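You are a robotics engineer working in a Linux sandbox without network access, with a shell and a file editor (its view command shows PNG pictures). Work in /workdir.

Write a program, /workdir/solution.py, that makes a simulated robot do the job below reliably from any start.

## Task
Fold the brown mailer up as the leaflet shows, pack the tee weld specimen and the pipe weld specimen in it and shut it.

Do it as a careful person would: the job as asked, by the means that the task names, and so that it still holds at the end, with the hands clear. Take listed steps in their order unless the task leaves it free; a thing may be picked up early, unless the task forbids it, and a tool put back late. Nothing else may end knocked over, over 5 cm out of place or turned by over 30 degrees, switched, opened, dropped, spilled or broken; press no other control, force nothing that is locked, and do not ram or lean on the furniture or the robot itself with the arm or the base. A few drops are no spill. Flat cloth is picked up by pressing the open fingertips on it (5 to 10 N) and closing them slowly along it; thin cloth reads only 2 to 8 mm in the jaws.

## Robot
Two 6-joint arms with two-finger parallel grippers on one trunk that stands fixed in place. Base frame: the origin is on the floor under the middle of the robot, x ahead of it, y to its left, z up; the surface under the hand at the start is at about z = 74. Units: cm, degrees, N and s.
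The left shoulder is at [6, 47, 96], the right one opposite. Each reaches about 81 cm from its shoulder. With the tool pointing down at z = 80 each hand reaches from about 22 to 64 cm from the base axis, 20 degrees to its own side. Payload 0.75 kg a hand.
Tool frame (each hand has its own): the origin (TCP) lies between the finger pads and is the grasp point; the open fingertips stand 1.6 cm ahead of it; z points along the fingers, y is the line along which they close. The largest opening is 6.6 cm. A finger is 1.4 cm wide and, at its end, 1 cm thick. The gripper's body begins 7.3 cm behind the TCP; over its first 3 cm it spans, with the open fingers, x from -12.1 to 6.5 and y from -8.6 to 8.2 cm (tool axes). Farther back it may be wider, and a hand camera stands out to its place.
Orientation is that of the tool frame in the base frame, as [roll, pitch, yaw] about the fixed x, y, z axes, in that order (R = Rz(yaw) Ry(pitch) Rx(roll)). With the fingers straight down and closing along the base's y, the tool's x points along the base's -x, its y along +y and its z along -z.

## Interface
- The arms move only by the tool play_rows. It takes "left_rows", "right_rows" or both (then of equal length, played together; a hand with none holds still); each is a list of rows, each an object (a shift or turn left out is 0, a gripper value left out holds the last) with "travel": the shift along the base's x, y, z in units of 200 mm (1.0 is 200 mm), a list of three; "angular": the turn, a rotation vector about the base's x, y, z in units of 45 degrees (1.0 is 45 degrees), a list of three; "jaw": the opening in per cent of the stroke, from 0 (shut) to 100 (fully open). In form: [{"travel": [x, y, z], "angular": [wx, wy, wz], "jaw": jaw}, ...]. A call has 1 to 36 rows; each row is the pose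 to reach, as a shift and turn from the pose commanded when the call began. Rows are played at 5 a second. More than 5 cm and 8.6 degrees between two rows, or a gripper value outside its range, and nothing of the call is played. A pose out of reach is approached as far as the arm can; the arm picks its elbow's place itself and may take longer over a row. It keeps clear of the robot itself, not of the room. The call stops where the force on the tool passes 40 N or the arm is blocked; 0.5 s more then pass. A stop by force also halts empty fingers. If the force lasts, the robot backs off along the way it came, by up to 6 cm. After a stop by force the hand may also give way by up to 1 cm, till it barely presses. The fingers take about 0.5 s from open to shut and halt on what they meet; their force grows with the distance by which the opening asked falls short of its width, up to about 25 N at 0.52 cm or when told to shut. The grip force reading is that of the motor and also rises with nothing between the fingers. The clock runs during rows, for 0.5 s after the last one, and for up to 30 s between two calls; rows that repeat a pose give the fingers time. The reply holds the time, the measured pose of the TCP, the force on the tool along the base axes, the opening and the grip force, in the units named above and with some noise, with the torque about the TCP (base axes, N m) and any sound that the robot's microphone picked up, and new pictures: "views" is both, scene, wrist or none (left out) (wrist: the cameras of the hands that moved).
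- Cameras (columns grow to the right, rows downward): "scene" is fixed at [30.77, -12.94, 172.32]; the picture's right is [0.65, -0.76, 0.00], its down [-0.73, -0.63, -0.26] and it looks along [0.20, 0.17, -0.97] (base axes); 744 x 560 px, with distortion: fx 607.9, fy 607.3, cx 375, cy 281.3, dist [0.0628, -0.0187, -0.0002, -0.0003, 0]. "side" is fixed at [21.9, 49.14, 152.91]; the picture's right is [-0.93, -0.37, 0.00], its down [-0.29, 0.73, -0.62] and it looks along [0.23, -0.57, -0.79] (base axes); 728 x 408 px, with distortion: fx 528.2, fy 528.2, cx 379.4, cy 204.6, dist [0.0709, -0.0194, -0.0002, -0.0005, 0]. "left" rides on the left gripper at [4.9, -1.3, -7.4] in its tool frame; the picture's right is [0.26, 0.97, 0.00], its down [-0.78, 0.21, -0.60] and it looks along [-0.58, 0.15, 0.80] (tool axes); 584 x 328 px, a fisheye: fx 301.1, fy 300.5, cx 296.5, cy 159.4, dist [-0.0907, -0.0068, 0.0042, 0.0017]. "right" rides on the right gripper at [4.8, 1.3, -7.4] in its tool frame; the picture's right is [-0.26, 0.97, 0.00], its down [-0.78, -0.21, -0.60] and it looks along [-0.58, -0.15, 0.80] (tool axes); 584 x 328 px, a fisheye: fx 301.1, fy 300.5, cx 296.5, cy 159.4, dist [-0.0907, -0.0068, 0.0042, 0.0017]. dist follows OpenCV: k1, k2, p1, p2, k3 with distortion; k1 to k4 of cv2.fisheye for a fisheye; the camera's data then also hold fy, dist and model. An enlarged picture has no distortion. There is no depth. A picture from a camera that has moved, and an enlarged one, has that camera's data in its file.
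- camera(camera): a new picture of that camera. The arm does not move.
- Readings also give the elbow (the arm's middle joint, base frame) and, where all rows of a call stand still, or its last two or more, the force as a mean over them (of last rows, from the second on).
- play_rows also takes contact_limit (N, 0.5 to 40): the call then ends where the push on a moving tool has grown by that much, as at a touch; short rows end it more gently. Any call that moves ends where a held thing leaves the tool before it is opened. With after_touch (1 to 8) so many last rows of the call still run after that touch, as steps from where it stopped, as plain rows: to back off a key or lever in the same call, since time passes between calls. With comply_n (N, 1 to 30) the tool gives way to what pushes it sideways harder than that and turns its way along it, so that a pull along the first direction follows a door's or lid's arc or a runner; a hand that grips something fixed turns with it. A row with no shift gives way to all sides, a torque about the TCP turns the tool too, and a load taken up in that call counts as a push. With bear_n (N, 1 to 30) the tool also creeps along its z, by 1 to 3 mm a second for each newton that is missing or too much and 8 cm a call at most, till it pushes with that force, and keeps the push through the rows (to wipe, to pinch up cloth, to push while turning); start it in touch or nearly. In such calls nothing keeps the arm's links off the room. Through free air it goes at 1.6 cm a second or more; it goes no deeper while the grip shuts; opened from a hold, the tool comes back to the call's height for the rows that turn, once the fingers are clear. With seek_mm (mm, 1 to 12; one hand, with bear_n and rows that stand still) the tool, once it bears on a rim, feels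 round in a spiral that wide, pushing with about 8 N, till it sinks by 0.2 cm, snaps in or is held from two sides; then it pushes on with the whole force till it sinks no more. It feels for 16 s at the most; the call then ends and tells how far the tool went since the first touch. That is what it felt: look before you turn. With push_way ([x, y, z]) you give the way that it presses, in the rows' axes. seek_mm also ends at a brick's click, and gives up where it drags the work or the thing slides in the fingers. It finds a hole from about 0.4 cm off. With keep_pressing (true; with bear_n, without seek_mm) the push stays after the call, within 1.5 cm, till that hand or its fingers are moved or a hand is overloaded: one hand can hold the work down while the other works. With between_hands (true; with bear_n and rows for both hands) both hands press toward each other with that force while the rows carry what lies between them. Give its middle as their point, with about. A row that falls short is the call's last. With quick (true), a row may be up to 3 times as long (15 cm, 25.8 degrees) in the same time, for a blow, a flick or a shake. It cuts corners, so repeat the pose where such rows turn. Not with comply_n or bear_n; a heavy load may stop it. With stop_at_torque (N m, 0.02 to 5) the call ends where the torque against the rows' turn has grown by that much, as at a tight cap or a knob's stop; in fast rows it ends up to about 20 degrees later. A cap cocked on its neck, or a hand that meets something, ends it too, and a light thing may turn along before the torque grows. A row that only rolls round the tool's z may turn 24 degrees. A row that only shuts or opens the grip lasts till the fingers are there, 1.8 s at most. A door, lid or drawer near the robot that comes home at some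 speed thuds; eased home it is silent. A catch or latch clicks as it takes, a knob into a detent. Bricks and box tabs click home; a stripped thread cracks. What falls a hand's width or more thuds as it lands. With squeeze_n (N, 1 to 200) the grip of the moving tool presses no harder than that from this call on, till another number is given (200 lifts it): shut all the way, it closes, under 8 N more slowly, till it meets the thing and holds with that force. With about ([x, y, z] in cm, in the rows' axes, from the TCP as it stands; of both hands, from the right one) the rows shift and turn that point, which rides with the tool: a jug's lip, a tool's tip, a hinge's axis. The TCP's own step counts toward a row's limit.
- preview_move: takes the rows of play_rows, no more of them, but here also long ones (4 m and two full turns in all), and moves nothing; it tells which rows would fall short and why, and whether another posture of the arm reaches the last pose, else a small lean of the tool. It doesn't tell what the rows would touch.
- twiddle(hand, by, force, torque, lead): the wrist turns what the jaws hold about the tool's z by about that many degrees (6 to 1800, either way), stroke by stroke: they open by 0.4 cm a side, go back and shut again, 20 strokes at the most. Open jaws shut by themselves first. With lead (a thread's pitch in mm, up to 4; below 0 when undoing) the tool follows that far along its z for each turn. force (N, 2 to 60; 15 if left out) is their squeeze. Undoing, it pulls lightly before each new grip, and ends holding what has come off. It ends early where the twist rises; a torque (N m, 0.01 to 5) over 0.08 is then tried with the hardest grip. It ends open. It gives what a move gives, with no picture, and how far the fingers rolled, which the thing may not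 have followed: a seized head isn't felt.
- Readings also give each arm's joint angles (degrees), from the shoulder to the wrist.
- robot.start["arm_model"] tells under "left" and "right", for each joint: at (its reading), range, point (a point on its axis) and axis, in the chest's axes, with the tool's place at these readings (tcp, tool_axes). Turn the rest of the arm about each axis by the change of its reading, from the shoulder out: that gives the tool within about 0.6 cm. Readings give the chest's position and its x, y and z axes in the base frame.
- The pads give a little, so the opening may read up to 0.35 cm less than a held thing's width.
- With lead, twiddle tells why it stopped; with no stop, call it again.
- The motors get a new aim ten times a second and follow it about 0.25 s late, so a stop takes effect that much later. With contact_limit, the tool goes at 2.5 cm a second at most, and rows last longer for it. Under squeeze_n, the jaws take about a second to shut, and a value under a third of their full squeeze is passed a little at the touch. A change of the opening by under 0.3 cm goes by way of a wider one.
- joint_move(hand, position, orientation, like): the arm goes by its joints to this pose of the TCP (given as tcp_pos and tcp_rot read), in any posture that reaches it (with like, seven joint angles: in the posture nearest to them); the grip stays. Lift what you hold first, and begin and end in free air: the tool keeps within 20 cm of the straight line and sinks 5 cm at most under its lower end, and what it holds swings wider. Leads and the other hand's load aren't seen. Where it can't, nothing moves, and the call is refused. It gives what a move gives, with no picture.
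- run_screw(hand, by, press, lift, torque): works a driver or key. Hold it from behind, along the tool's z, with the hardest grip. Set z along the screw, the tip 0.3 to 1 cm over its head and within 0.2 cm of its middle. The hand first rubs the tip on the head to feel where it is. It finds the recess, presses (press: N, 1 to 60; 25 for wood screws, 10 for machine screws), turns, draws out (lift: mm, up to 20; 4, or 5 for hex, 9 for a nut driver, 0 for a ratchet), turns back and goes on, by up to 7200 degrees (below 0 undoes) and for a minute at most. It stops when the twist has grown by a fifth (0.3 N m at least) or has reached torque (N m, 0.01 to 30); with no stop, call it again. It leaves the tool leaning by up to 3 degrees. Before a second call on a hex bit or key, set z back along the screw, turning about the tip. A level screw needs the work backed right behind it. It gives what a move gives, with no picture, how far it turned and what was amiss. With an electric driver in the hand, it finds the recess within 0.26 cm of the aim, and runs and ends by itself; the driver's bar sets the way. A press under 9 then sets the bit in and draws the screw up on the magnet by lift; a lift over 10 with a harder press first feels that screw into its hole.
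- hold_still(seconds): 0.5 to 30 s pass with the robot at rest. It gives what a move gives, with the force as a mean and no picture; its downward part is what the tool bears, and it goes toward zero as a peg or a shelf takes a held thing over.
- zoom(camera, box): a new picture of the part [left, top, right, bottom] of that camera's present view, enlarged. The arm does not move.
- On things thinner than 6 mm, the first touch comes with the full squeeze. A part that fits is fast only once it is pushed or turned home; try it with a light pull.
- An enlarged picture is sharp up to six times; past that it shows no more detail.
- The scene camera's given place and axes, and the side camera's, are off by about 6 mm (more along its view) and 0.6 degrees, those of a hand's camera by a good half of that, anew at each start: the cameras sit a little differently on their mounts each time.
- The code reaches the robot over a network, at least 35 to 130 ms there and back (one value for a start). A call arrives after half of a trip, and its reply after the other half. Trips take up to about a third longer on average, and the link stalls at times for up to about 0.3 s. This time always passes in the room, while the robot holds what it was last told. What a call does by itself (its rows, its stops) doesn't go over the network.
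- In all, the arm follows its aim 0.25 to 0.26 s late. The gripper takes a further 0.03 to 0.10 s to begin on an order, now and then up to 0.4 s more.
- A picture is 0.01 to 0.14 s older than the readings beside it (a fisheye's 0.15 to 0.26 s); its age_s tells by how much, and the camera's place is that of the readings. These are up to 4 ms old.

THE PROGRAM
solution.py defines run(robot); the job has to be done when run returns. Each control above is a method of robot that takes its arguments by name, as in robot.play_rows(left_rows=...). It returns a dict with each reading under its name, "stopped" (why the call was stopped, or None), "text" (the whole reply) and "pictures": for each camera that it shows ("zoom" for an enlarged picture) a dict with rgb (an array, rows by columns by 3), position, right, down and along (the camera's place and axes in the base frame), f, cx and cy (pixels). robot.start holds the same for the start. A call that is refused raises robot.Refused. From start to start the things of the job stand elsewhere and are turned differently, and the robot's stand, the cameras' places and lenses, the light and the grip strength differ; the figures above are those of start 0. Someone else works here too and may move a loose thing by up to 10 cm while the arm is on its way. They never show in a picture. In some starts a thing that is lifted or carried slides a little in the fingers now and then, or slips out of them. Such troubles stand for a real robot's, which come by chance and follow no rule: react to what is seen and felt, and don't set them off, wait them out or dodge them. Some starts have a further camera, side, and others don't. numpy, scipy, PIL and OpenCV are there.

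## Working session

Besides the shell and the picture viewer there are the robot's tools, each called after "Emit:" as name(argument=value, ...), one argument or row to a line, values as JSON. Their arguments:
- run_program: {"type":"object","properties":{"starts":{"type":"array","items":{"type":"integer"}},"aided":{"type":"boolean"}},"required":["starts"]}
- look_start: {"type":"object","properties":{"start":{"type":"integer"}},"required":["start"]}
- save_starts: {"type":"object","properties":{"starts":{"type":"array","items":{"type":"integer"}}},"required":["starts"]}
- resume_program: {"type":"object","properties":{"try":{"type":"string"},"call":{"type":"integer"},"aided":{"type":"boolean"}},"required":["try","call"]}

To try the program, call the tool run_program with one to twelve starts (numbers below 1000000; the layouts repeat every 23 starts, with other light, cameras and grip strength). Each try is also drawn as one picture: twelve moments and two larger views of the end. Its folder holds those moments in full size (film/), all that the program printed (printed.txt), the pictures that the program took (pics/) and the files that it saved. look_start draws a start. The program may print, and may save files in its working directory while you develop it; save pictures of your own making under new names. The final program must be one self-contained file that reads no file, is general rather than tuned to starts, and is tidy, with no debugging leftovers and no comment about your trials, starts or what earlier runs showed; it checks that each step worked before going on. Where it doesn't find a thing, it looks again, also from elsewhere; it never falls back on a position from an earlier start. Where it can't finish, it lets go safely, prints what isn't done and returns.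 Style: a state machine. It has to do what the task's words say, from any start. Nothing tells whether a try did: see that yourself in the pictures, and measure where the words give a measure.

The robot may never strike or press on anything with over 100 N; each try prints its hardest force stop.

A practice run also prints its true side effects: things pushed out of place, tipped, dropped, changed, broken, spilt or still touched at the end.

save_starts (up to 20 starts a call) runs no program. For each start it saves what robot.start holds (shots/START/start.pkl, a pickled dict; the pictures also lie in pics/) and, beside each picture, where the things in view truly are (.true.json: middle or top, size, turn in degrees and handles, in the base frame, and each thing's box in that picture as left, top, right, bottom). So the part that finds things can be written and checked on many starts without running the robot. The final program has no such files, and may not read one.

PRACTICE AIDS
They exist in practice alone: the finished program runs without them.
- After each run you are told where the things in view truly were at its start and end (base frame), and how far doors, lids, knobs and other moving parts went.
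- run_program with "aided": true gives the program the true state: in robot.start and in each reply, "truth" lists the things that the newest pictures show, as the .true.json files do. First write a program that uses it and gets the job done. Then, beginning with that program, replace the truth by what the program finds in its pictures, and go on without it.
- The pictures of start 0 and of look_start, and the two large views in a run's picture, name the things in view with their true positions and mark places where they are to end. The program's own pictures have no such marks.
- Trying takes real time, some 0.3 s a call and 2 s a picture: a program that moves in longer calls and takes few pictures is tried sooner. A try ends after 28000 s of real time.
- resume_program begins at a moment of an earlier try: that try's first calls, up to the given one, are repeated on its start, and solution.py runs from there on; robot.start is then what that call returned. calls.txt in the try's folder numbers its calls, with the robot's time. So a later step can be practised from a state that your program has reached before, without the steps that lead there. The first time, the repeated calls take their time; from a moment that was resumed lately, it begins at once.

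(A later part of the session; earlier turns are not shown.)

```bash
cd /workdir; cat dev/geo.py dev/arm.py
```

```text
import re
import cv2
import numpy as np
from scipy.optimize import least_squares
from scipy.spatial.transform import Rotation

HANDS = ('left', 'right')
TABLE = 74.0
EYE = np.eye(3)
X, Y, Z = EYE


# ---------------------------------------------------------------- geometry

def vec(*a):
    return np.array(a, float)


def unit(v):
    v = np.asarray(v, float)
    return v / np.linalg.norm(v)


def rot(axis, degrees):
    """Rotation about a unit axis."""
    x, y, z = axis
    K = np.array([[0, -z, y], [z, 0, -x], [-y, x, 0]])
    a = np.radians(degrees)
    return EYE + np.sin(a) * K + (1 - np.cos(a)) * (K @ K)


def rot_of(v):
    return Rotation.from_rotvec(v).as_matrix()


def rotvec(R):
    return Rotation.from_matrix(R).as_rotvec()


def from_euler(angles):
    return Rotation.from_euler('xyz', angles, degrees=True).as_matrix()


def sind(a):
    return np.sin(np.radians(a))


def cosd(a):
    return np.cos(np.radians(a))


def wrap(a):
    return (a + 180.0) % 360.0 - 180.0


class View:
    """A picture with its camera; the pose (position, axes) may be corrected."""

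    def __init__(self, picture):
        self.rgb = picture['rgb']
        self.h, self.w = self.rgb.shape[:2]
        self.position = vec(*picture['position'])
        axes = np.array([picture['right'], picture['down'], picture['along']], float).T
        u, _, vt = np.linalg.svd(axes)
        self.axes = u @ vt
        self.f = vec(picture['f'], picture.get('fy') or picture['f'])
        self.c = vec(picture['cx'], picture['cy'])
        self.fisheye = picture.get('model') == 'fisheye'
        self.dist = picture.get('dist')

    def pixels(self, d):
        """Pixels of points given in the camera's axes."""
        k = self.dist
        if self.fisheye:
            r = np.maximum(np.hypot(d[..., 0], d[..., 1]), 1e-9)
            t = np.minimum(np.arctan2(r, d[..., 2]), 1.7)
            t2 = t * t
            s = t * (1 + t2 * (k[0] + t2 * (k[1] + t2 * (k[2] + t2 * k[3])))) / r
        else:
            s = 1 / np.maximum(d[..., 2], 0.5)
            if k is not None:
                r2 = np.minimum((d[..., 0] ** 2 + d[..., 1] ** 2) * s * s, 1.5)
                s = s * (1 + r2 * (k[0] + r2 * (k[1] + r2 * k[4])))
        return self.c + self.f * d[..., :2] * s[..., None]

    def project(self, points):
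        return self.pixels((np.asarray(points, float) - self.position) @ self.axes)

    def rays(self, pixels):
        """Unit directions, in the base frame, of the rays through pixels."""
        m = (np.asarray(pixels, float) - self.c) / self.f
        rd = np.maximum(np.linalg.norm(m, axis=-1), 1e-9)
        k, r = self.dist, rd
        for _ in range(8 if k is not None else 0):
            r2 = r * r
            last = r2 * (k[2] + r2 * k[3]) if self.fisheye else r2 * k[4]
            r = rd / (1 + r2 * (k[0] + r2 * (k[1] + last)))
        t = r if self.fisheye else np.arctan(r)
        d = np.concatenate([m * (np.sin(t) / rd)[..., None], np.cos(t)[..., None]], -1)
        return d @ self.axes.T

    def on_plane(self, pixels, z):
        d = self.rays(pixels)
        return self.position + d * ((z - self.position[2]) / np.minimum(d[..., 2], -1e-3))[..., None]

    def inside(self, pixels, margin=0):
        return ((pixels[..., 0] >= margin) & (pixels[..., 0] <= self.w - 1 - margin)
                & (pixels[..., 1] >= margin) & (pixels[..., 1] <= self.h - 1 - margin))


def sample(image, pixels):
    p = np.asarray(pixels, np.float32)
    flat = p.reshape(-1, p.shape[-2], 2) if p.ndim > 2 else p[None]
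    out = cv2.remap(image, flat[..., 0], flat[..., 1], cv2.INTER_LINEAR, borderMode=cv2.BORDER_REPLICATE)
    return out.reshape(p.shape[:-1] + image.shape[2:])


# ---------------------------------------------------------------- the mailer's blank
# Box frame: origin on the table under the floor's middle, x along the floor's long side, y toward the lid.

CARD = 0.3
HALF_X, HALF_Y, WALL, LID = 9.34, 5.14, 5.9, 9.96
EAR_X, WING_X = 9.0, 8.21
SIDES = (('R', 1), ('L', -1))


def make_panels():
    """name -> (parent, hinge point, hinge axis, outline); a positive angle folds up and inward."""
    def both(half):
        return half + [(-x, y) for x, y in half[::-1]]

    def arc(cx, cy, r, a0, a1, n):
        return [(cx + r * cosd(a), cy + r * sind(a)) for a in np.linspace(a0, a1, n)]

    panels = {
        'floor': (None, None, None, both([(9.34, -5.14), (9.34, 5.14)])),
        'front': ('floor', (0, -5.14), -X, [(-9.0, -5.14), (-9.0, -11.0)] + arc(0, -11.0, 1.1, 180, 0, 5)
                  + [(9.0, -11.0), (9.0, -5.14)]),
        'back': ('floor', (0, 5.14), X, both([(9.0, 5.14), (9.0, 11.04)])),
        'lid': ('back', (0, 11.04), X, both([(8.21, 11.04), (8.21, 21.0)])),
        'tuck': ('lid', (0, 21.0), X, both([(7.74, 21.0)] + arc(5.54, 23.97, 2.2, 0, 90, 4))),
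    }
    ear = [(9.0, 5.47), (13.3, 5.47), (13.72, 5.9), (13.72, 9.22), (11.25, 10.66), (9.0, 10.83)]
    wing = [(8.21, 11.33), (9.05, 11.43), (9.87, 11.78), (10.5, 12.2), (11.6, 13.25), (12.42, 14.3),
            (13.15, 15.52), (13.15, 18.48), (8.21, 20.33)]
    inner = [(15.89, -4.83), (21.6, -4.53), (21.6, -1.0), (21.9, -0.75), (21.9, 0.75), (21.6, 1.0),
             (21.6, 4.53), (15.89, 4.83)]
    for name, s in SIDES:
        def side(parent, x, outline, flip=1):
            return parent, (s * x, 0), -s * Y, [(s * a, flip * b) for a, b in outline][::s * flip]
        panels['fear' + name] = side('front', 9.0, ear, -1)
        panels['bear' + name] = side('back', 9.0, ear)
        panels['wing' + name] = side('lid', 8.21, wing)
        panels['outer' + name] = side('floor', 9.34, [(9.34, -5.28), (15.23, -5.28), (15.23, 5.28), (9.34, 5.28)])
        panels['top' + name] = side('outer' + name, 15.23, [(15.23, -4.87), (15.89, -4.87), (15.89, 4.87), (15.23, 4.87)])
        panels['inner' + name] = side('top' + name, 15.89, inner)
    return panels


PANELS = make_panels()
NAMES = list(PANELS)
MID = CARD / 2


def placements(angles):
    """name -> (R, t) that take a panel's flat coordinates to the box frame."""
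    out = {}
    for name, (parent, point, axis, _) in PANELS.items():
        if parent is None:
            out[name] = (EYE, vec(0, 0, MID))
            continue
        Rp, tp = out[parent]
        R = rot(axis, angles.get(name, 0.0))
        p = vec(*point, 0)
        out[name] = (Rp @ R, tp + Rp @ (p - R @ p))
    return out


def edge_points(outline, spacing):
    """Points along an outline with their outward normals."""
    points, normals = [], []
    poly = np.array(outline, float)
    for a, b in zip(poly, np.roll(poly, -1, 0)):
        length = np.linalg.norm(b - a)
        n = max(1, int(round(length / spacing)))
        d = (b - a) / length
        for f in (np.arange(n) + 0.5) / n:
            points.append([*(a + (b - a) * f), 0])
            normals.append([d[1], -d[0], 0])
    return np.array(points), np.array(normals)


def within(outline, points):
    """Which of the plane's points lie inside an outline."""
    a = np.array(outline, float)
    b = np.roll(a, -1, 0)
    x, y = points[:, :1], points[:, 1:2]
    crosses = (a[:, 1] > y) != (b[:, 1] > y)
    at = a[:, 0] + (y - a[:, 1]) * (b[:, 0] - a[:, 0]) / np.where(b[:, 1] == a[:, 1], 1e-9, b[:, 1] - a[:, 1])
    return (crosses & (x < at)).sum(1) % 2 == 1


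def flat_rim(spacing):
    """The flat blank's outer edge: points and normals."""
    parts = [edge_points(p[3], spacing) for p in PANELS.values()]
    points, normals = (np.concatenate(a) for a in zip(*parts))
    free = np.ones(len(points), bool)
    for panel in PANELS.values():
        for d in (0.1, 0.5, 0.9):
            free &= ~within(panel[3], points + d * normals)
    return points[free], normals[free]


# ---------------------------------------------------------------- arms
# A hand's pose is (tip, R): the point between the fingers' ends and the tool's axes, both as they truly are.

JOINTS = [0, 1, 3, 4, 5, 6]
HOME = vec(55, 20, 75, 0, 85, 55)
TIP = 1.6
STROKE = 6.6
DOWN = np.diag([-1.0, 1.0, -1.0])


class Trouble(Exception):
    """A step could not be carried out as planned."""


class Arm:
    """Kinematics of one arm, with the errors of its readings and of its servos."""

    def __init__(self, name, start):
        self.name = name
        self.side = 1 if name == 'left' else -1
        model = start['arm_model'][name]
        origin, axes = vec(*start['chest position']), np.array(start['chest axes'], float).T
        self.axes = np.array([unit(axes @ model['axis'][j]) for j in JOINTS])
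        self.points = np.array([origin + axes @ model['point'][j] for j in JOINTS])
        self.q0 = vec(*model['at'])[JOINTS]
        self.low, self.high = np.array(model['range'], float)[JOINTS].T
        u, _, vt = np.linalg.svd(axes @ np.array(model['tool_axes'], float).T)
        self.R0 = u @ vt
        self.tip0 = origin + axes @ model['tcp'] + TIP * self.R0[:, 2]
        self.offset = np.zeros(6)                   # true minus read joint angles
        self.mount = np.zeros(6)                    # error of the hand camera's place, tool axes
        self.lift = 0.0                             # error of the tip's height, as felt on the table
        self.way = np.zeros(6)                      # the way each joint last turned
        self.trim = np.zeros(6)                     # what the servo model leaves over, here and now
        self.jaw = STROKE
        self.take(start)
        self.order = self.read
        self.rest_here()

    def take(self, reply):
        R = from_euler(reply[self.name + '_tcp_rot'])
        self.read = (vec(*reply[self.name + '_tcp_pos']) + TIP * R[:, 2], R)
        self.q = vec(*reply[self.name + '_joint angles'])[JOINTS]
        self.gap = reply[self.name + '_finger_gap']

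    def rest_here(self):
        self.aim_q = self.q + self.offset
        self.aim = self.pose()

    def chain(self, q):
        """Tip, tool axes, and each joint's axis and a point on it."""
        R, t = EYE, np.zeros(3)
        axes, points = np.empty((6, 3)), np.empty((6, 3))
        for j in range(6):
            axes[j], points[j] = R @ self.axes[j], R @ self.points[j] + t
            R = R @ rot(self.axes[j], q[j] - self.q0[j])
            t = points[j] - R @ self.points[j]
        return R @ self.tip0 + t, R @ self.R0, axes, points

    def correction(self, q, offset):
        """The rigid move (R, t) that takes a read place of the hand to the true one."""
        p0, R0 = self.chain(q)[:2]
        p1, R1 = self.chain(q + offset)[:2]
        D = R1 @ R0.T
        return D, p1 - D @ p0

    def pose(self):
        D, t = self.correction(self.q, self.offset)
        return D @ self.read[0] + t + self.lift * Z, D @ self.read[1]

    def solve(self, tip, R, seed=None, margin=1.0):
        """True joint angles for a pose, or None where it is out of reach."""
        q = (self.aim_q if seed is None else seed).copy()
        for _ in range(40):
            p, Rq, axes, points = self.chain(q)
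            error = np.r_[tip - self.lift * Z - p, 15 * rotvec(R @ Rq.T)]
            if np.abs(error).max() < 0.003:
                if seed is HOME:
                    q[3:] = wrap(q[3:] if q[4] > 0 else q[3:] * (1, -1, 1) + (180, 0, 180))
                    return self.solve(tip, R, q, margin)
                read = q - self.offset
                ok = np.all(read > self.low + margin) and np.all(read < self.high - margin) and read[2] > 20
                return q if ok else None
            J = np.r_[np.cross(axes, p - points).T, 15 * axes.T]
            step = np.degrees(np.linalg.solve(J.T @ J + 0.05 * np.eye(6), J.T @ error))
            q += step * min(1, 20 / np.abs(step).max())
        return None

    def weight(self, q):
        """Rough torque of the arm's own weight about each joint, N m."""
        p, R, axes, points = self.chain(q)
        masses = ((0.8, (points[1] + points[2]) / 2, 1), (0.45, (points[2] + points[3]) / 2, 2),
                  (0.4, (points[3] + points[4]) / 2, 3), (0.7, p + R @ vec(-1, 0, -11.6), 5))
        torque = np.zeros(6)
        for m, centre, last in masses:
            n = last + 1
            torque[:n] += (axes[:n] * np.cross(centre - points[:n], -0.098 * m * Z)).sum(1)
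        return torque

    def order_for(self, q, way):
        """The pose to command so that the joints truly come to rest at q."""
        load = self.weight(q)
        sag = vec(0, 0.43, 0, 0, 0, 0) + vec(0, 0.09, 0.17, 0.15, 0.3, 0) * load
        friction = vec(0.1, 0.03, 0, 0.05, 0.1, 0.12) + vec(0, 0.1, 0.11, 0.2, 0.2, 0) * np.abs(load)
        return self.chain(q - self.offset - sag + friction * way + self.trim)[:2]

    def error(self):
        return self.pose()[0] - self.aim[0]

    def between(self, a, b, f):
        """The stop a share f along a leg: the tip goes straight and the wrist's joints turn evenly."""
        tip, jaw, q = (a[i] + f * (b[i] - a[i]) for i in (0, 2, 3))
        for _ in range(12):
            p, R, axes, points = self.chain(q)
            error = tip - self.lift * Z - p
            if np.abs(error).max() < 0.003:
                return tip, R, jaw, q
            q[:3] += np.clip(np.degrees(np.linalg.solve(np.cross(axes[:3], p - points[:3]).T, error)), -10, 10)
        raise Trouble('the %s hand cannot pass %s' % (self.name, np.round(tip, 1)))


class Body:
    """Both arms and the cameras."""

    def __init__(self, robot):
        self.robot = robot
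        self.reply = robot.start
        self.arms = {h: Arm(h, robot.start) for h in HANDS}
        self.left, self.right = self.arms['left'], self.arms['right']

    clicks = 0

    def take(self, reply):
        self.reply = reply
        self.clicks += 'click' in reply['text']
        for arm in self.arms.values():
            arm.take(reply)
        return reply

    def send(self, arm, q):
        """Sends an arm to joint angles; this also fixes the commanded pose anew."""
        arm.trim[:] = 0
        p, R = arm.order = arm.order_for(q, arm.way)
        arm.aim_q, tip = q, arm.chain(q)
        arm.aim = (tip[0] + arm.lift * Z, tip[1])
        self.take(self.robot.joint_move(
            hand=arm.name, position=(p - TIP * R[:, 2]).tolist(), like=np.insert(q - arm.offset, 2, 0).tolist(),
            orientation=Rotation.from_matrix(R).as_euler('xyz', degrees=True).tolist()))

    def recover(self, arm):
        """After a stop, tells an arm to stay where it is."""
        arm.way = np.zeros(6)
        try:
            self.send(arm, arm.q + arm.offset)
        except self.robot.Refused:
            arm.order = arm.read
            arm.rest_here()

    def jump(self, arm, tip, R):
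        """Goes by the joints to a pose in free air."""
        q = arm.solve(tip, R, HOME)
        if q is None:
            raise Trouble('the %s hand cannot reach its place' % arm.name)
        arm.way = np.sign(q - arm.aim_q)
        self.send(arm, q)
        if self.reply['stopped']:
            self.recover(arm)
            raise Trouble('the %s arm was stopped on its way' % arm.name)

    def plan(self, paths, speed=None):
        """The stops (tip, R, jaw, joints) along waypoints (tip, R, jaw), in which None keeps the last value.

        paths: arm -> waypoints. Without a speed it is a move through free air, on which the wrist may unwind.
        """
        keys = {}
        for arm, path in paths.items():
            keys[arm] = [(*arm.aim, arm.jaw, arm.aim_q)]
            for point in path:
                last = keys[arm][-1]
                tip, R, jaw = (old if new is None else new for new, old in zip((*point, None, None), last[:3]))
                q = arm.solve(tip, R, last[3] if speed else HOME)
                if q is None:
                    raise Trouble('the %s hand cannot reach %s' % (arm.name, np.round(tip, 1)))
                keys[arm].append((tip, R, jaw, q))
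        speed = speed or 16.0
        stops = {arm: [] for arm in keys}
        for i in range(1, max(len(k) for k in keys.values())):
            ends = {arm: [k[min(j, len(k) - 1)] for j in (i - 1, i)] for arm, k in keys.items()}
            need = 1
            for arm, (a, b) in ends.items():
                axes = [arm.chain(a[3] + f * (b[3] - a[3]))[1] for f in np.linspace(0, 1, 7)]
                turn = 6 * max(np.degrees(np.linalg.norm(rotvec(B @ A.T))) for A, B in zip(axes, axes[1:]))
                need = max(need, np.linalg.norm(b[0] - a[0]) / (speed / 5), abs(b[2] - a[2]) / (speed / 4),
                           turn / min(speed / 2, 7.0), np.abs(b[3] - a[3]).max() / 9)
            n = int(np.ceil(need - 1e-6))
            for arm, (a, b) in ends.items():
                stops[arm] += [arm.between(a, b, (k + 1) / n) for k in range(n)]
        return stops

    def move(self, paths, speed=None, hold=0, **options):
        return self.follow(self.plan(paths, speed), hold, **options)

    def go(self, arm, *path, **options):
        return self.move({arm: path}, **options)

    def follow(self, stops, hold=0, **options):
        steps, count = {}, max(map(len, stops.values())) + hold
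        for arm, row in stops.items():
            if np.linalg.norm(row[-1][0] - arm.aim[0]) > 12:
                arm.trim[:] = 0
            way, turned, steps[arm] = arm.way, arm.aim_q, []
            for tip, R, jaw, q in row + row[-1:] * (count - len(row)):
                moved = np.abs(q - turned) > 0.05
                way, turned = np.where(moved, np.sign(q - turned), way), np.where(moved, q, turned)
                steps[arm].append((arm.order_for(q, way), jaw, (tip, R), q, way))
        return self.play(steps, **options)

    def creep(self, arm, shift, rows):
        """Shifts a hand slowly and evenly, taking up the joints' friction on the way."""
        (tip, R), q0, way0 = arm.aim, arm.aim_q, arm.way
        q = arm.solve(tip + shift, R)
        if q is None:
            raise Trouble('the %s hand cannot reach %s' % (arm.name, np.round(tip + shift, 1)))
        way = np.where(np.abs(q - q0) > 0.05, np.sign(q - q0), way0)
        return self.play({arm: [(arm.order_for(q0 + f * (q - q0), way0 + f * (way - way0)), arm.jaw,
                                 (tip + f * shift, R), q0 + f * (q - q0), way) for f in np.linspace(0, 1, rows + 1)[1:]]})

    def play(self, steps, carrying=False, **options):
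        """Plays the steps. Card that slides in the fingers stops a call; that matters only when carrying."""
        count, done, slips = len(next(iter(steps.values()))), 0, 0
        while done < count:
            size = int(np.ceil((count - done) / np.ceil((count - done) / 36)))
            rows = {}
            for arm, part in steps.items():
                p0, R0 = arm.order
                rows[arm.name + '_rows'] = [
                    dict(travel=((p - TIP * R[:, 2] - p0 + TIP * R0[:, 2]) / 20).tolist(),
                         angular=(np.degrees(rotvec(R @ R0.T)) / 45).tolist(),
                         jaw=float(np.clip(100 * jaw / STROKE, 0, 100))) for (p, R), jaw, *_ in part[done:done + size]]
            reply = self.take(self.robot.play_rows(**rows, **options))
            stopped = reply['stopped']
            row = re.search(r'row (\d+)', stopped or '')
            done += min(int(row.group(1)), size) if row else size
            for arm, part in steps.items():
                arm.order, arm.jaw, arm.aim, arm.aim_q, arm.way = part[done - 1]
            if stopped or 'out of reach' in reply['text']:
                for arm in steps:
                    self.recover(arm)
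                slips += 1
                if carrying or slips > 4 or 'left the tool' not in (stopped or ''):
                    raise Trouble(stopped or 'a pose was out of reach')
                done -= 1
        return self.reply

    def settle(self, *arms, within=0.12):
        """In free air, corrects what the servos fall short of their aim."""
        self.wait()
        for _ in range(3):
            steps = {}
            for arm in arms:
                q = arm.solve(*arm.pose(), margin=-5)
                if q is None or np.linalg.norm(arm.error()) < within:
                    continue
                short = np.clip(arm.aim_q - q, -0.7, 0.7)
                short[np.abs(short) < 0.06] = 0
                arm.trim += 0.8 * short
                way = np.where(short != 0, np.sign(short), arm.way)
                steps[arm] = [(arm.order_for(arm.aim_q, way), arm.jaw, arm.aim, arm.aim_q, way)] * 3
            if not steps:
                break
            self.play(steps)

    def wait(self, seconds=0.5):
        self.take(self.robot.hold_still(seconds=seconds))

    def picture(self, camera):
        self.seen = self.robot.camera(camera=camera)
        return self.seen['pictures'][camera]
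```

```bash
cd /workdir; cat dev/see.py dev/cali.py dev/room.py dev/fit.py dev/items.py
```

```text
# ---------------------------------------------------------------- seeing the flat blank

def colours(view):
    """Adds to a view how brown and how bright each pixel is, the table being white."""
    image = cv2.GaussianBlur(view.rgb.astype(np.float32), (0, 0), 0.7)
    small = image[::4, ::4].reshape(-1, 3)
    small = small[(small.max(1) < 252) & (small.min(1) > 20)]
    blue = small[:, 2]
    white = np.median(small[blue >= np.percentile(blue, 88)], 0)
    image = image / white
    view.light = image.mean(2)
    view.brown = (image[..., 0] - image[..., 2]) / (image[..., 0] + image[..., 2] + 0.25)
    card = view.brown[view.brown > 0.1]
    view.brown /= np.median(card) if len(card) > 300 else 0.22
    return view


class Box:
    """The mailer's place on the table and the angle of each crease."""

    def __init__(self, x, y, yaw, angles=None):
        self.x, self.y, self.yaw = x, y, yaw
        self.angles = dict.fromkeys(NAMES[1:], 0.0) if angles is None else dict(angles)

    def copy(self):
        return Box(self.x, self.y, self.yaw, self.angles)

    @property
    def R(self):
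        return rot(Z, self.yaw)

    @property
    def origin(self):
        return vec(self.x, self.y, TABLE)

    def world(self, *p):
        return self.origin + np.asarray(p[0] if len(p) == 1 else p, float) @ self.R.T

    def local(self, p):
        return (p - self.origin) @ self.R


def table_grid(step, x=(0, 90), y=(-60, 60)):
    xs, ys = np.arange(*x, step), np.arange(*y, step)
    return np.stack(np.broadcast_arrays(xs[:, None], ys[None], TABLE), -1)


def find_blank(view, yaws=range(-180, 180, 3)):
    """The flat blank's best place in a view, and the share of it that was seen."""
    step, half = 0.6, 48
    grid = table_grid(step, (-10, 95), (-65, 65))
    pixels = view.project(grid)
    seen = view.inside(pixels) & ((grid - view.position) @ view.axes[:, 2] > 1)
    card = (seen & (sample(view.brown, pixels) > 0.55)).astype(np.float32)
    table = (seen & (card == 0) & (sample(view.light, pixels) > 0.55)).astype(np.float32)
    best = (-np.inf, None)
    for yaw in yaws:
        shape = np.zeros((2 * half + 1,) * 2, np.uint8)
        for panel in PANELS.values():
            corners = np.array(panel[3]) @ rot(Z, yaw)[:2, :2].T / step + half
            cv2.fillPoly(shape, [np.round(corners[:, ::-1] * 8).astype(np.int32)], 1, shift=3)
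        ring = (cv2.dilate(shape, np.ones((7, 7), np.uint8)) - shape).astype(np.float32)
        shape = shape.astype(np.float32)
        score = (cv2.matchTemplate(card, shape - ring, cv2.TM_CCORR) - cv2.matchTemplate(table, shape, cv2.TM_CCORR))
        i, j = np.unravel_index(score.argmax(), score.shape)
        best = max(best, (score[i, j] / shape.sum(), (*grid[i + half, j + half, :2], yaw)))
    return Box(*best[1]), best[0]


RIM = flat_rim(0.45)


def image_normals(view, points, tangents, outward):
    pixels = view.project(points)
    t = view.project(points + 0.1 * tangents) - pixels
    n = np.c_[t[:, 1], -t[:, 0]] / np.maximum(np.linalg.norm(t, axis=1), 1e-6)[:, None]
    flip = ((view.project(points + 0.1 * outward) - pixels) * n).sum(1) < 0
    return pixels, np.where(flip[:, None], -n, n)


def find_rim(view, pixels, normals, reach):
    """Along each normal, the step from card to table: its distance and whether it is clear."""
    s = np.arange(-reach - 4, reach + 4.01, 0.5)
    line = pixels[:, None] + s[None, :, None] * normals[:, None]
    brown = sample(view.brown, line)
    card = np.clip(brown, 0, 1)
    table = np.clip((sample(view.light, line) - 0.4) / 0.2, 0, 1) * (1 - card)

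    def mean(a, lo, hi):
        c = np.cumsum(np.pad(a, ((0, 0), (1, 0))), 1)
        i = np.arange(8, len(s) - 8)
        return (c[:, i + hi] - c[:, i + lo]) / (hi - lo)

    clear = np.minimum(mean(card, -8, -3), mean(table, 3, 8))
    score = clear + 0.5 * (mean(card, -3, 0) - mean(card, 1, 4)) - 0.1 * np.abs(s[8:-8]) / reach
    i = score.argmax(1)
    window = np.take_along_axis(brown, (i + 8)[:, None] + np.arange(-5, 6), 1)
    share = np.clip((window - window[:, -1:]) / np.maximum(window[:, :1] - window[:, -1:], 1e-3), 0, 1)
    ok = (clear[np.arange(len(i)), i] > 0.55) & view.inside(pixels, 5)
    return s[8:-8][i] + 0.5 * (share.sum(1) - 5.5), ok


def pixel_slopes(view, points, normals):
    """Pixels along each normal per cm that the point moves along x, y and z."""
    here = view.project(points)
    return np.stack([((view.project(points + 0.01 * e) - here) * normals).sum(1) * 100 for e in EYE], 1)


def locate_camera(view, box, reaches=(24, 16, 10, 6, 4, 3, 3)):
    """Moves the view's camera so that the flat blank fits; returns what that tells (information matrix)."""
    points, outward = box.world(RIM[0] + 0.1 * Z), RIM[1] @ box.R.T
    tangents = np.cross(Z, outward)
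    for reach in reaches:
        pixels, normals = image_normals(view, points, tangents, outward)
        distance, ok = find_rim(view, pixels, normals, reach)
        if ok.sum() < 50:
            return None
        slopes = pixel_slopes(view, points[ok], normals[ok])
        J = -np.c_[slopes, np.cross(points[ok] - view.position, slopes)]
        span = np.linalg.norm(view.position - box.origin)
        damping = np.diag([1, 1, 1, span ** 2, span ** 2, span ** 2]) * (reach / span) ** 2
        step, scale = np.zeros(6), max(0.5, reach / 4)
        for _ in range(6):
            w = 1 / (1 + ((distance[ok] - J @ step) / scale) ** 2)
            information = J.T @ (w[:, None] * J)
            step = np.linalg.solve(information + damping, J.T @ (w * distance[ok]))
        view.position, view.axes = view.position + step[:3], rot_of(step[3:]) @ view.axes
    view.misfit = np.median(np.abs(distance[ok] - J @ step))
    view.count = ok.sum()
    return information / 2.0 ** 2 if view.misfit < 0.6 else None


# ---------------------------------------------------------------- calibration of the arms on the flat blank


def tool(spin, tilt=0.0, toward=0.0):
    """Tool axes: the gripper's overhang points to the azimuth spin, the fingers lean by tilt toward an azimuth."""
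    return rot(vec(sind(toward), -cosd(toward), 0), tilt) @ rot(Z, spin) @ DOWN


class Shot:
    """A hand camera's picture together with the arm's readings."""

    def __init__(self, arm, picture):
        self.arm, self.q, self.R = arm, arm.q.copy(), arm.read[1]
        self.view = colours(View(picture))
        self.read = (self.view.position.copy(), self.view.axes.copy())
        self.view.position, self.view.axes = self.camera(arm.offset, arm.mount)

    def camera(self, offset, mount):
        D, t = self.arm.correction(self.q, offset)
        position = self.read[0] + self.R @ mount[:3]
        return D @ position + t, D @ rot_of(self.R @ np.radians(mount[3:])) @ self.read[1]

    def measure(self, box, search):
        """Finds where the camera truly was against the flat blank."""
        view = self.view
        if search:
            seen, share = find_blank(view, box.yaw + np.arange(-9, 10, 3))
            if share < 0.15 or np.linalg.norm(seen.origin - box.origin) > 9:
                return False
            D = box.R @ seen.R.T
            view.position, view.axes = box.origin + D @ (view.position - seen.origin), D @ view.axes
        information = locate_camera(view, box)
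        if information is None:
            return False
        _, _, axes, points = self.arm.chain(self.q)
        play = np.r_[np.cross(axes, view.position - points).T, axes.T] * np.radians([.08, .08, .1, .2, .2, .25])
        spread = np.linalg.inv(information + 1e-3 * np.eye(6)) + play @ play.T
        self.whiten = np.linalg.inv(np.linalg.cholesky(spread))
        self.against = (box.local(view.position), box.R.T @ view.axes)
        return True

    def misfit(self, offset, mount, box):
        position, axes = self.camera(offset, mount)
        return self.whiten @ np.r_[box.world(self.against[0]) - position, rotvec(box.R @ self.against[1] @ axes.T)]


def fit_arms(arms, groups):
    """Fits joint offsets, camera mounts and the blank's places to the shots. groups: [(box, shots)]."""
    spread = np.array(([1.0, 1.5, 1.5, 2.0, 2.5, 2.5] + [0.3] * 3 + [0.3] * 3) * 2 + [5, 5, 5] * len(groups))
    start = np.concatenate([np.r_[a.offset, a.mount] for a in arms] + [[b.x, b.y, b.yaw] for b, _ in groups])
    prior = np.r_[np.zeros(24), start[24:]]

    def residuals(x):
        out = [(x - prior) / spread]
        for g, (_, shots) in enumerate(groups):
            box = Box(*x[24 + 3 * g:27 + 3 * g])
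            for shot in shots:
                i = 12 * arms.index(shot.arm)
                r = shot.misfit(x[i:i + 6], x[i + 6:i + 12], box)
                out.append(r / (1 + r @ r / 25) ** 0.25)
        return np.concatenate(out)

    fit = least_squares(residuals, start, x_scale=spread, ftol=1e-4, max_nfev=25)
    for i, arm in enumerate(arms):
        arm.offset, arm.mount = fit.x[12 * i:12 * i + 6], fit.x[12 * i + 6:12 * i + 12]
        arm.aim = arm.chain(arm.aim_q)[:2]
    for g, (box, _) in enumerate(groups):
        box.x, box.y, box.yaw = fit.x[24 + 3 * g:27 + 3 * g]
    return fit


# ---------------------------------------------------------------- room to move in

def gripper_blocks(jaw):
    """The gripper as blocks in its own axes, from the tip: their middles and half sizes."""
    half = jaw / 2
    bounds = np.array([(-0.9, 0.9, half + 1.2, -3.2, 0), (-1.8, 1.8, half + 2.2, -6, -3.2), (-2.8, 2.8, half + 3.2, -8.9, -6),
                       (-2.8, 2.8, 8.6, -11.5, -8.9), (-3.6, 6.5, 2.6, -11.5, -8.9), (-12.1, 0, 2.4, -15, -8.9),
                       (-3.5, 3.5, 3.5, -24, -11.5)])
    low, high = np.c_[bounds[:, 0], -bounds[:, 2], bounds[:, 3]], bounds[:, [1, 2, 4]]
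    return (low + high) / 2, (high - low) / 2


LATTICE = np.array([(x, y, z) for x in (-1, 0, 1) for y in np.linspace(-1, 1, 5) for z in (-1, 0, 1)])


def gripper_points(tip, R, jaw):
    middles, halves = gripper_blocks(jaw)
    return tip + (middles[:, None] + halves[:, None] * LATTICE).reshape(-1, 3) @ R.T


def room_around(tip, R, jaw, points):
    """The gripper's distance from the points, from the robot's trunk and, but for its fingers, from the table."""
    middles, halves = gripper_blocks(jaw)
    own = gripper_points(tip, R, jaw)
    room = min(own[2 * len(LATTICE):, 2].min() - TABLE, np.maximum(own[:, 0] - 16, own[:, 2] - 83).min() - 1.5)
    local = (points - tip) @ R
    local = local[np.abs(local - (0, 0, -10)).max(1) < 20]
    return min(room, (np.abs(local[:, None] - middles) - halves).max(2).min(initial=9))


def face_points(outline, spacing=1.5):
    grid = np.mgrid[-21:22:spacing, -12:27:spacing, 0:1].reshape(3, -1).T
    return np.r_[grid[within(outline, grid)], edge_points(outline, 1.0)[0]]


FACES = {name: face_points(panel[3]) for name, panel in PANELS.items()}


# ---------------------------------------------------------------- seeing the mailer while it is being folded

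CREASES = NAMES[1:]
CELL, CORNER = 0.1, vec(-23, -12)


def blank_chart():
    """The flat blank as a picture in which each panel has its number, from 1."""
    chart = np.zeros((400, 460), np.uint8)
    for number, panel in enumerate(PANELS.values(), 1):
        cv2.fillPoly(chart, [np.round(((np.array(panel[3]) - CORNER) / CELL - 0.5) * 8).astype(np.int32)], number, shift=3)
    return chart


def lineage(name):
    return [] if name == 'floor' else [name] + lineage(PANELS[name][0])


CHART = blank_chart()
EDGES = [edge_points(panel[3], 0.5) for panel in PANELS.values()]
EDGE_POINT, EDGE_OUT = (np.concatenate(a) for a in zip(*EDGES))
EDGE_PANEL = np.concatenate([[i] * len(points) for i, (points, _) in enumerate(EDGES)])
CARRIED = np.array([[crease in lineage(name) for crease in CREASES] for name in NAMES])


def frames(box):
    """Axes and origins of all panels in the base frame."""
    Rs, ts = map(np.array, zip(*placements(box.angles).values()))
    return box.R @ Rs, box.world(ts)


def cast(axes, origins, eye, rays):
    """The panel that each ray meets first (-1 for none) and how far off."""
    o = np.einsum('pi,pij->pj', eye - origins, axes).astype(np.float32)[:, :, None]
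    d = axes.transpose(0, 2, 1).astype(np.float32) @ rays.T.astype(np.float32)
    far = -o[:, 2] / np.where(np.abs(d[:, 2]) < 1e-4, 1e-4, d[:, 2])
    u, v = ((o[:, i] + far * d[:, i] - np.float32(CORNER[i])) / CELL for i in (0, 1))
    met = cv2.remap(CHART, u, v, cv2.INTER_NEAREST) == np.arange(1, len(axes) + 1)[:, None]
    far = np.where(met & (far > 0), far, np.inf)
    nearest = far.min(0)
    return np.where(np.isfinite(nearest), far.argmin(0), -1), nearest


class Evidence:
    """A thinned-out view: which of its rays show card, which show table, and how bright the card is."""

    def __init__(self, view, box, step):
        pixels = np.mgrid[2:view.w - 2:step, 2:view.h - 2:step].reshape(2, -1).T
        brown, light = (a[pixels[:, 1], pixels[:, 0]] for a in (view.brown, view.light))
        rays = view.rays(pixels)
        near = np.linalg.norm(np.cross(box.world(0, 4, 3) - view.position, rays), axis=1) < 30
        keep = near & ((brown > 0.55) | (light > 0.5))
        self.eye, self.rays = view.position, rays[keep]
        self.card, self.shade = brown[keep] > 0.55, np.log(light[keep] + 0.05)

    def cost(self, axes, origins):
        """Low where the panels cover card and nothing else, and each is of one shade."""
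        panel = cast(axes, origins, self.eye, self.rays)[0]
        good = (panel >= 0) & self.card
        count, total = np.bincount(panel[good], None, len(NAMES)), np.bincount(panel[good], self.shade[good], len(NAMES))
        spread = 8 * (self.shade[good] - (total / np.maximum(count, 1))[panel[good]]) ** 2
        return (panel >= 0).sum() - 2 * good.sum() + np.minimum(spread, 1.2).sum()


def search_box(views, box, loose, wide):
    """The mailer as it roughly is. loose: crease -> the angles that it may have besides those near the expected one."""
    evidence = [Evidence(view, box, 5 if view.fisheye else 7) for view in views]
    expected = box.angles

    def cost(b, some=evidence):
        axes, origins = frames(b)
        return sum(e.cost(axes, origins) for e in some) + sum(
            (0.02 if k in loose else 0.4) * min(abs(b.angles[k] - expected[k]), 40) for k in CREASES)

    def shifted(b, x, y, yaw):
        return Box(b.x + x, b.y + y, b.yaw + yaw, b.angles)

    def folded(b, name, angle):
        return Box(b.x, b.y, b.yaw, {**b.angles, name: angle})

    if wide:
        grid = np.mgrid[-12:13:2, -12:13:2, -24:25:12].reshape(3, -1).T
        box = min((shifted(box, *move) for move in grid), key=lambda b: cost(b, evidence[-1:]))
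    for size in (1.0, 0.5, 0.3):
        for name, angles in loose.items():
            box = min([box] + [folded(box, name, a) for a in angles[size < 1::2]], key=cost)
        for _ in range(3):
            before = box
            for way in np.diag([size, size, 4 * size]):
                box = min((shifted(box, *(k * way)) for k in (0, -1, 1, -2, 2)), key=cost)
            if box.x == before.x and box.y == before.y and box.yaw == before.yaw:
                break
        for name in CREASES:
            box = min((folded(box, name, box.angles[name] + k * 12 * size) for k in (0, -1, 1)), key=cost)
    return box


def find_edges(view, box, reach):
    """The card's edges that a view should show: their points, panels, image normals, offsets in pixels and weights."""
    axes, origins = frames(box)
    R = axes[EDGE_PANEL]
    points = np.einsum('nij,nj->ni', R, EDGE_POINT) + origins[EDGE_PANEL]
    out, face = np.einsum('nij,nj->ni', R, EDGE_OUT), R[:, :, 2]
    pixels, normals = image_normals(view, points, np.cross(face, out), out)
    points += face * MID * np.sign(((view.project(points + MID * face) - pixels) * normals).sum(1))[:, None]
    pixels = view.project(points)
    distance = np.linalg.norm(points - view.position, axis=1)
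    inner, depth = cast(axes, origins, view.position, view.rays(pixels - 3.5 * normals))
    outer, behind = cast(axes, origins, view.position, view.rays(pixels + 3.5 * normals))
    rim = outer < 0
    step = (behind > distance + 1.0) | (np.abs((axes[outer, :, 2] * face).sum(1)) < 0.8)
    shown = view.inside(pixels, reach + 4) & (inner == EDGE_PANEL) & (outer != EDGE_PANEL) & (rim | step) & (behind > distance - 1.0)
    points, pixels, normals, rim = points[shown], pixels[shown], normals[shown], rim[shown]
    s = np.arange(-reach - 3, reach + 3.01, 0.5)
    line = pixels[:, None] + s[None, :, None] * normals[:, None]
    card, light = np.clip(sample(view.brown, line), 0, 1), sample(view.light, line)

    def sides(a):
        total = np.cumsum(a, 1)
        return (total[:, 5:-7] - total[:, :-12]) / 5, (total[:, 11:-1] - total[:, 6:-6]) / 5
    (card_in, card_out), (shade_in, shade_out) = sides(card), sides(np.log(light + 0.05))
    strength = np.where(rim[:, None], (card_in - card_out) * np.clip((shade_out + 1.2) / 0.4, 0.3, 1),
                        2 * np.abs(shade_in - shade_out) * np.minimum(card_in, card_out))
    s = s[6:-6]
    i = (strength * np.exp(-0.5 * (s / reach) ** 2))[:, 1:-1].argmax(1) + 1
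    low, peak, high = (strength[np.arange(len(i)), i + k] for k in (-1, 0, 1))
    offset = s[i] + np.clip(0.25 * (high - low) / np.maximum(2 * peak - low - high, 1e-3), -0.5, 0.5)
    weight = np.clip((peak - 0.12) / 0.4, 0, 1) * np.where(rim, 1, 0.5)
    return points, EDGE_PANEL[shown], normals, offset, weight


def refine_box(views, box, play, slack=(3, 3, 10, 6)):
    """Fits the mailer, and each view's camera within its play (cm, degrees), to the card's edges.

    slack: how far x, y, yaw and the creases may stray. Returns the mailer and the share of the edges that fit.
    """
    box, own = box.copy(), 3 + len(CREASES)
    spread = np.concatenate([slack[:3], [slack[3]] * len(CREASES)] + [np.repeat(p, 3) for p in play])
    moved = np.zeros(len(spread))
    for reach in (10, 7, 5, 3, 3):
        axes, origins = frames(box)
        hinges = np.array([[R @ vec(*PANELS[n][1], 0) + t, R @ PANELS[n][2]] for n, R, t in zip(CREASES, axes[1:], origins[1:])])
        parts = []
        for k, view in enumerate(views):
            points, panels, normals, offset, weight = find_edges(view, box, reach)
            slopes = pixel_slopes(view, points, normals)
            J = np.zeros((len(points), len(spread)))
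            J[:, :2], J[:, 2] = slopes[:, :2], np.radians(np.cross(points - box.origin, slopes)[:, 2])
            J[:, 3:own] = np.radians((np.cross(points[:, None] - hinges[:, 0], slopes[:, None]) * hinges[:, 1]).sum(2)) * CARRIED[panels]
            J[:, own + 6 * k:own + 6 * k + 6] = -np.c_[slopes, np.radians(np.cross(points - view.position, slopes))]
            parts.append((J, offset, weight))
        J, offset, weight = map(np.concatenate, zip(*parts))
        step = np.zeros(len(spread))
        for _ in range(6):
            w = weight / (1 + ((offset - J @ step) / (reach / 3)) ** 2) / 4 ** 2
            step = np.linalg.solve(J.T @ (w[:, None] * J) + np.diag(spread ** -2.0), J.T @ (w * offset) - moved / spread ** 2)
        moved += step
        box = Box(box.x + step[0], box.y + step[1], box.yaw + step[2], {k: box.angles[k] + a for k, a in zip(CREASES, step[3:])})
        for view, change in zip(views, step[own:].reshape(-1, 6)):
            view.position, view.axes = view.position + change[:3], rot_of(np.radians(change[3:])) @ view.axes
    return box, np.mean((weight > 0.2) & (np.abs(offset - J @ step) < 1.5))


# ---------------------------------------------------------------- the specimens

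class Item:
    """A specimen on the table. The tee's bar lies along its yaw, and its stem points to the left of that."""

    def __init__(self, name, x, y, yaw=0.0):
        self.name, self.x, self.y, self.yaw = name, x, y, yaw

    @property
    def place(self):
        return vec(self.x, self.y, TABLE)

    def grips(self):
        """Ways to grip it: (point on the table, azimuth of the gripper's overhang, width)."""
        if self.name == 'pipe':
            return [(self.place, spin, 4.2) for spin in range(0, 360, 15)]
        stem = self.place + 0.7 * rot(Z, self.yaw) @ Y
        return [(point, self.yaw + turn + half, width) for half in (0, 180)
                for point, turn, width in ((self.place, 0, 4.2), (stem, 90, 0.8))]
```

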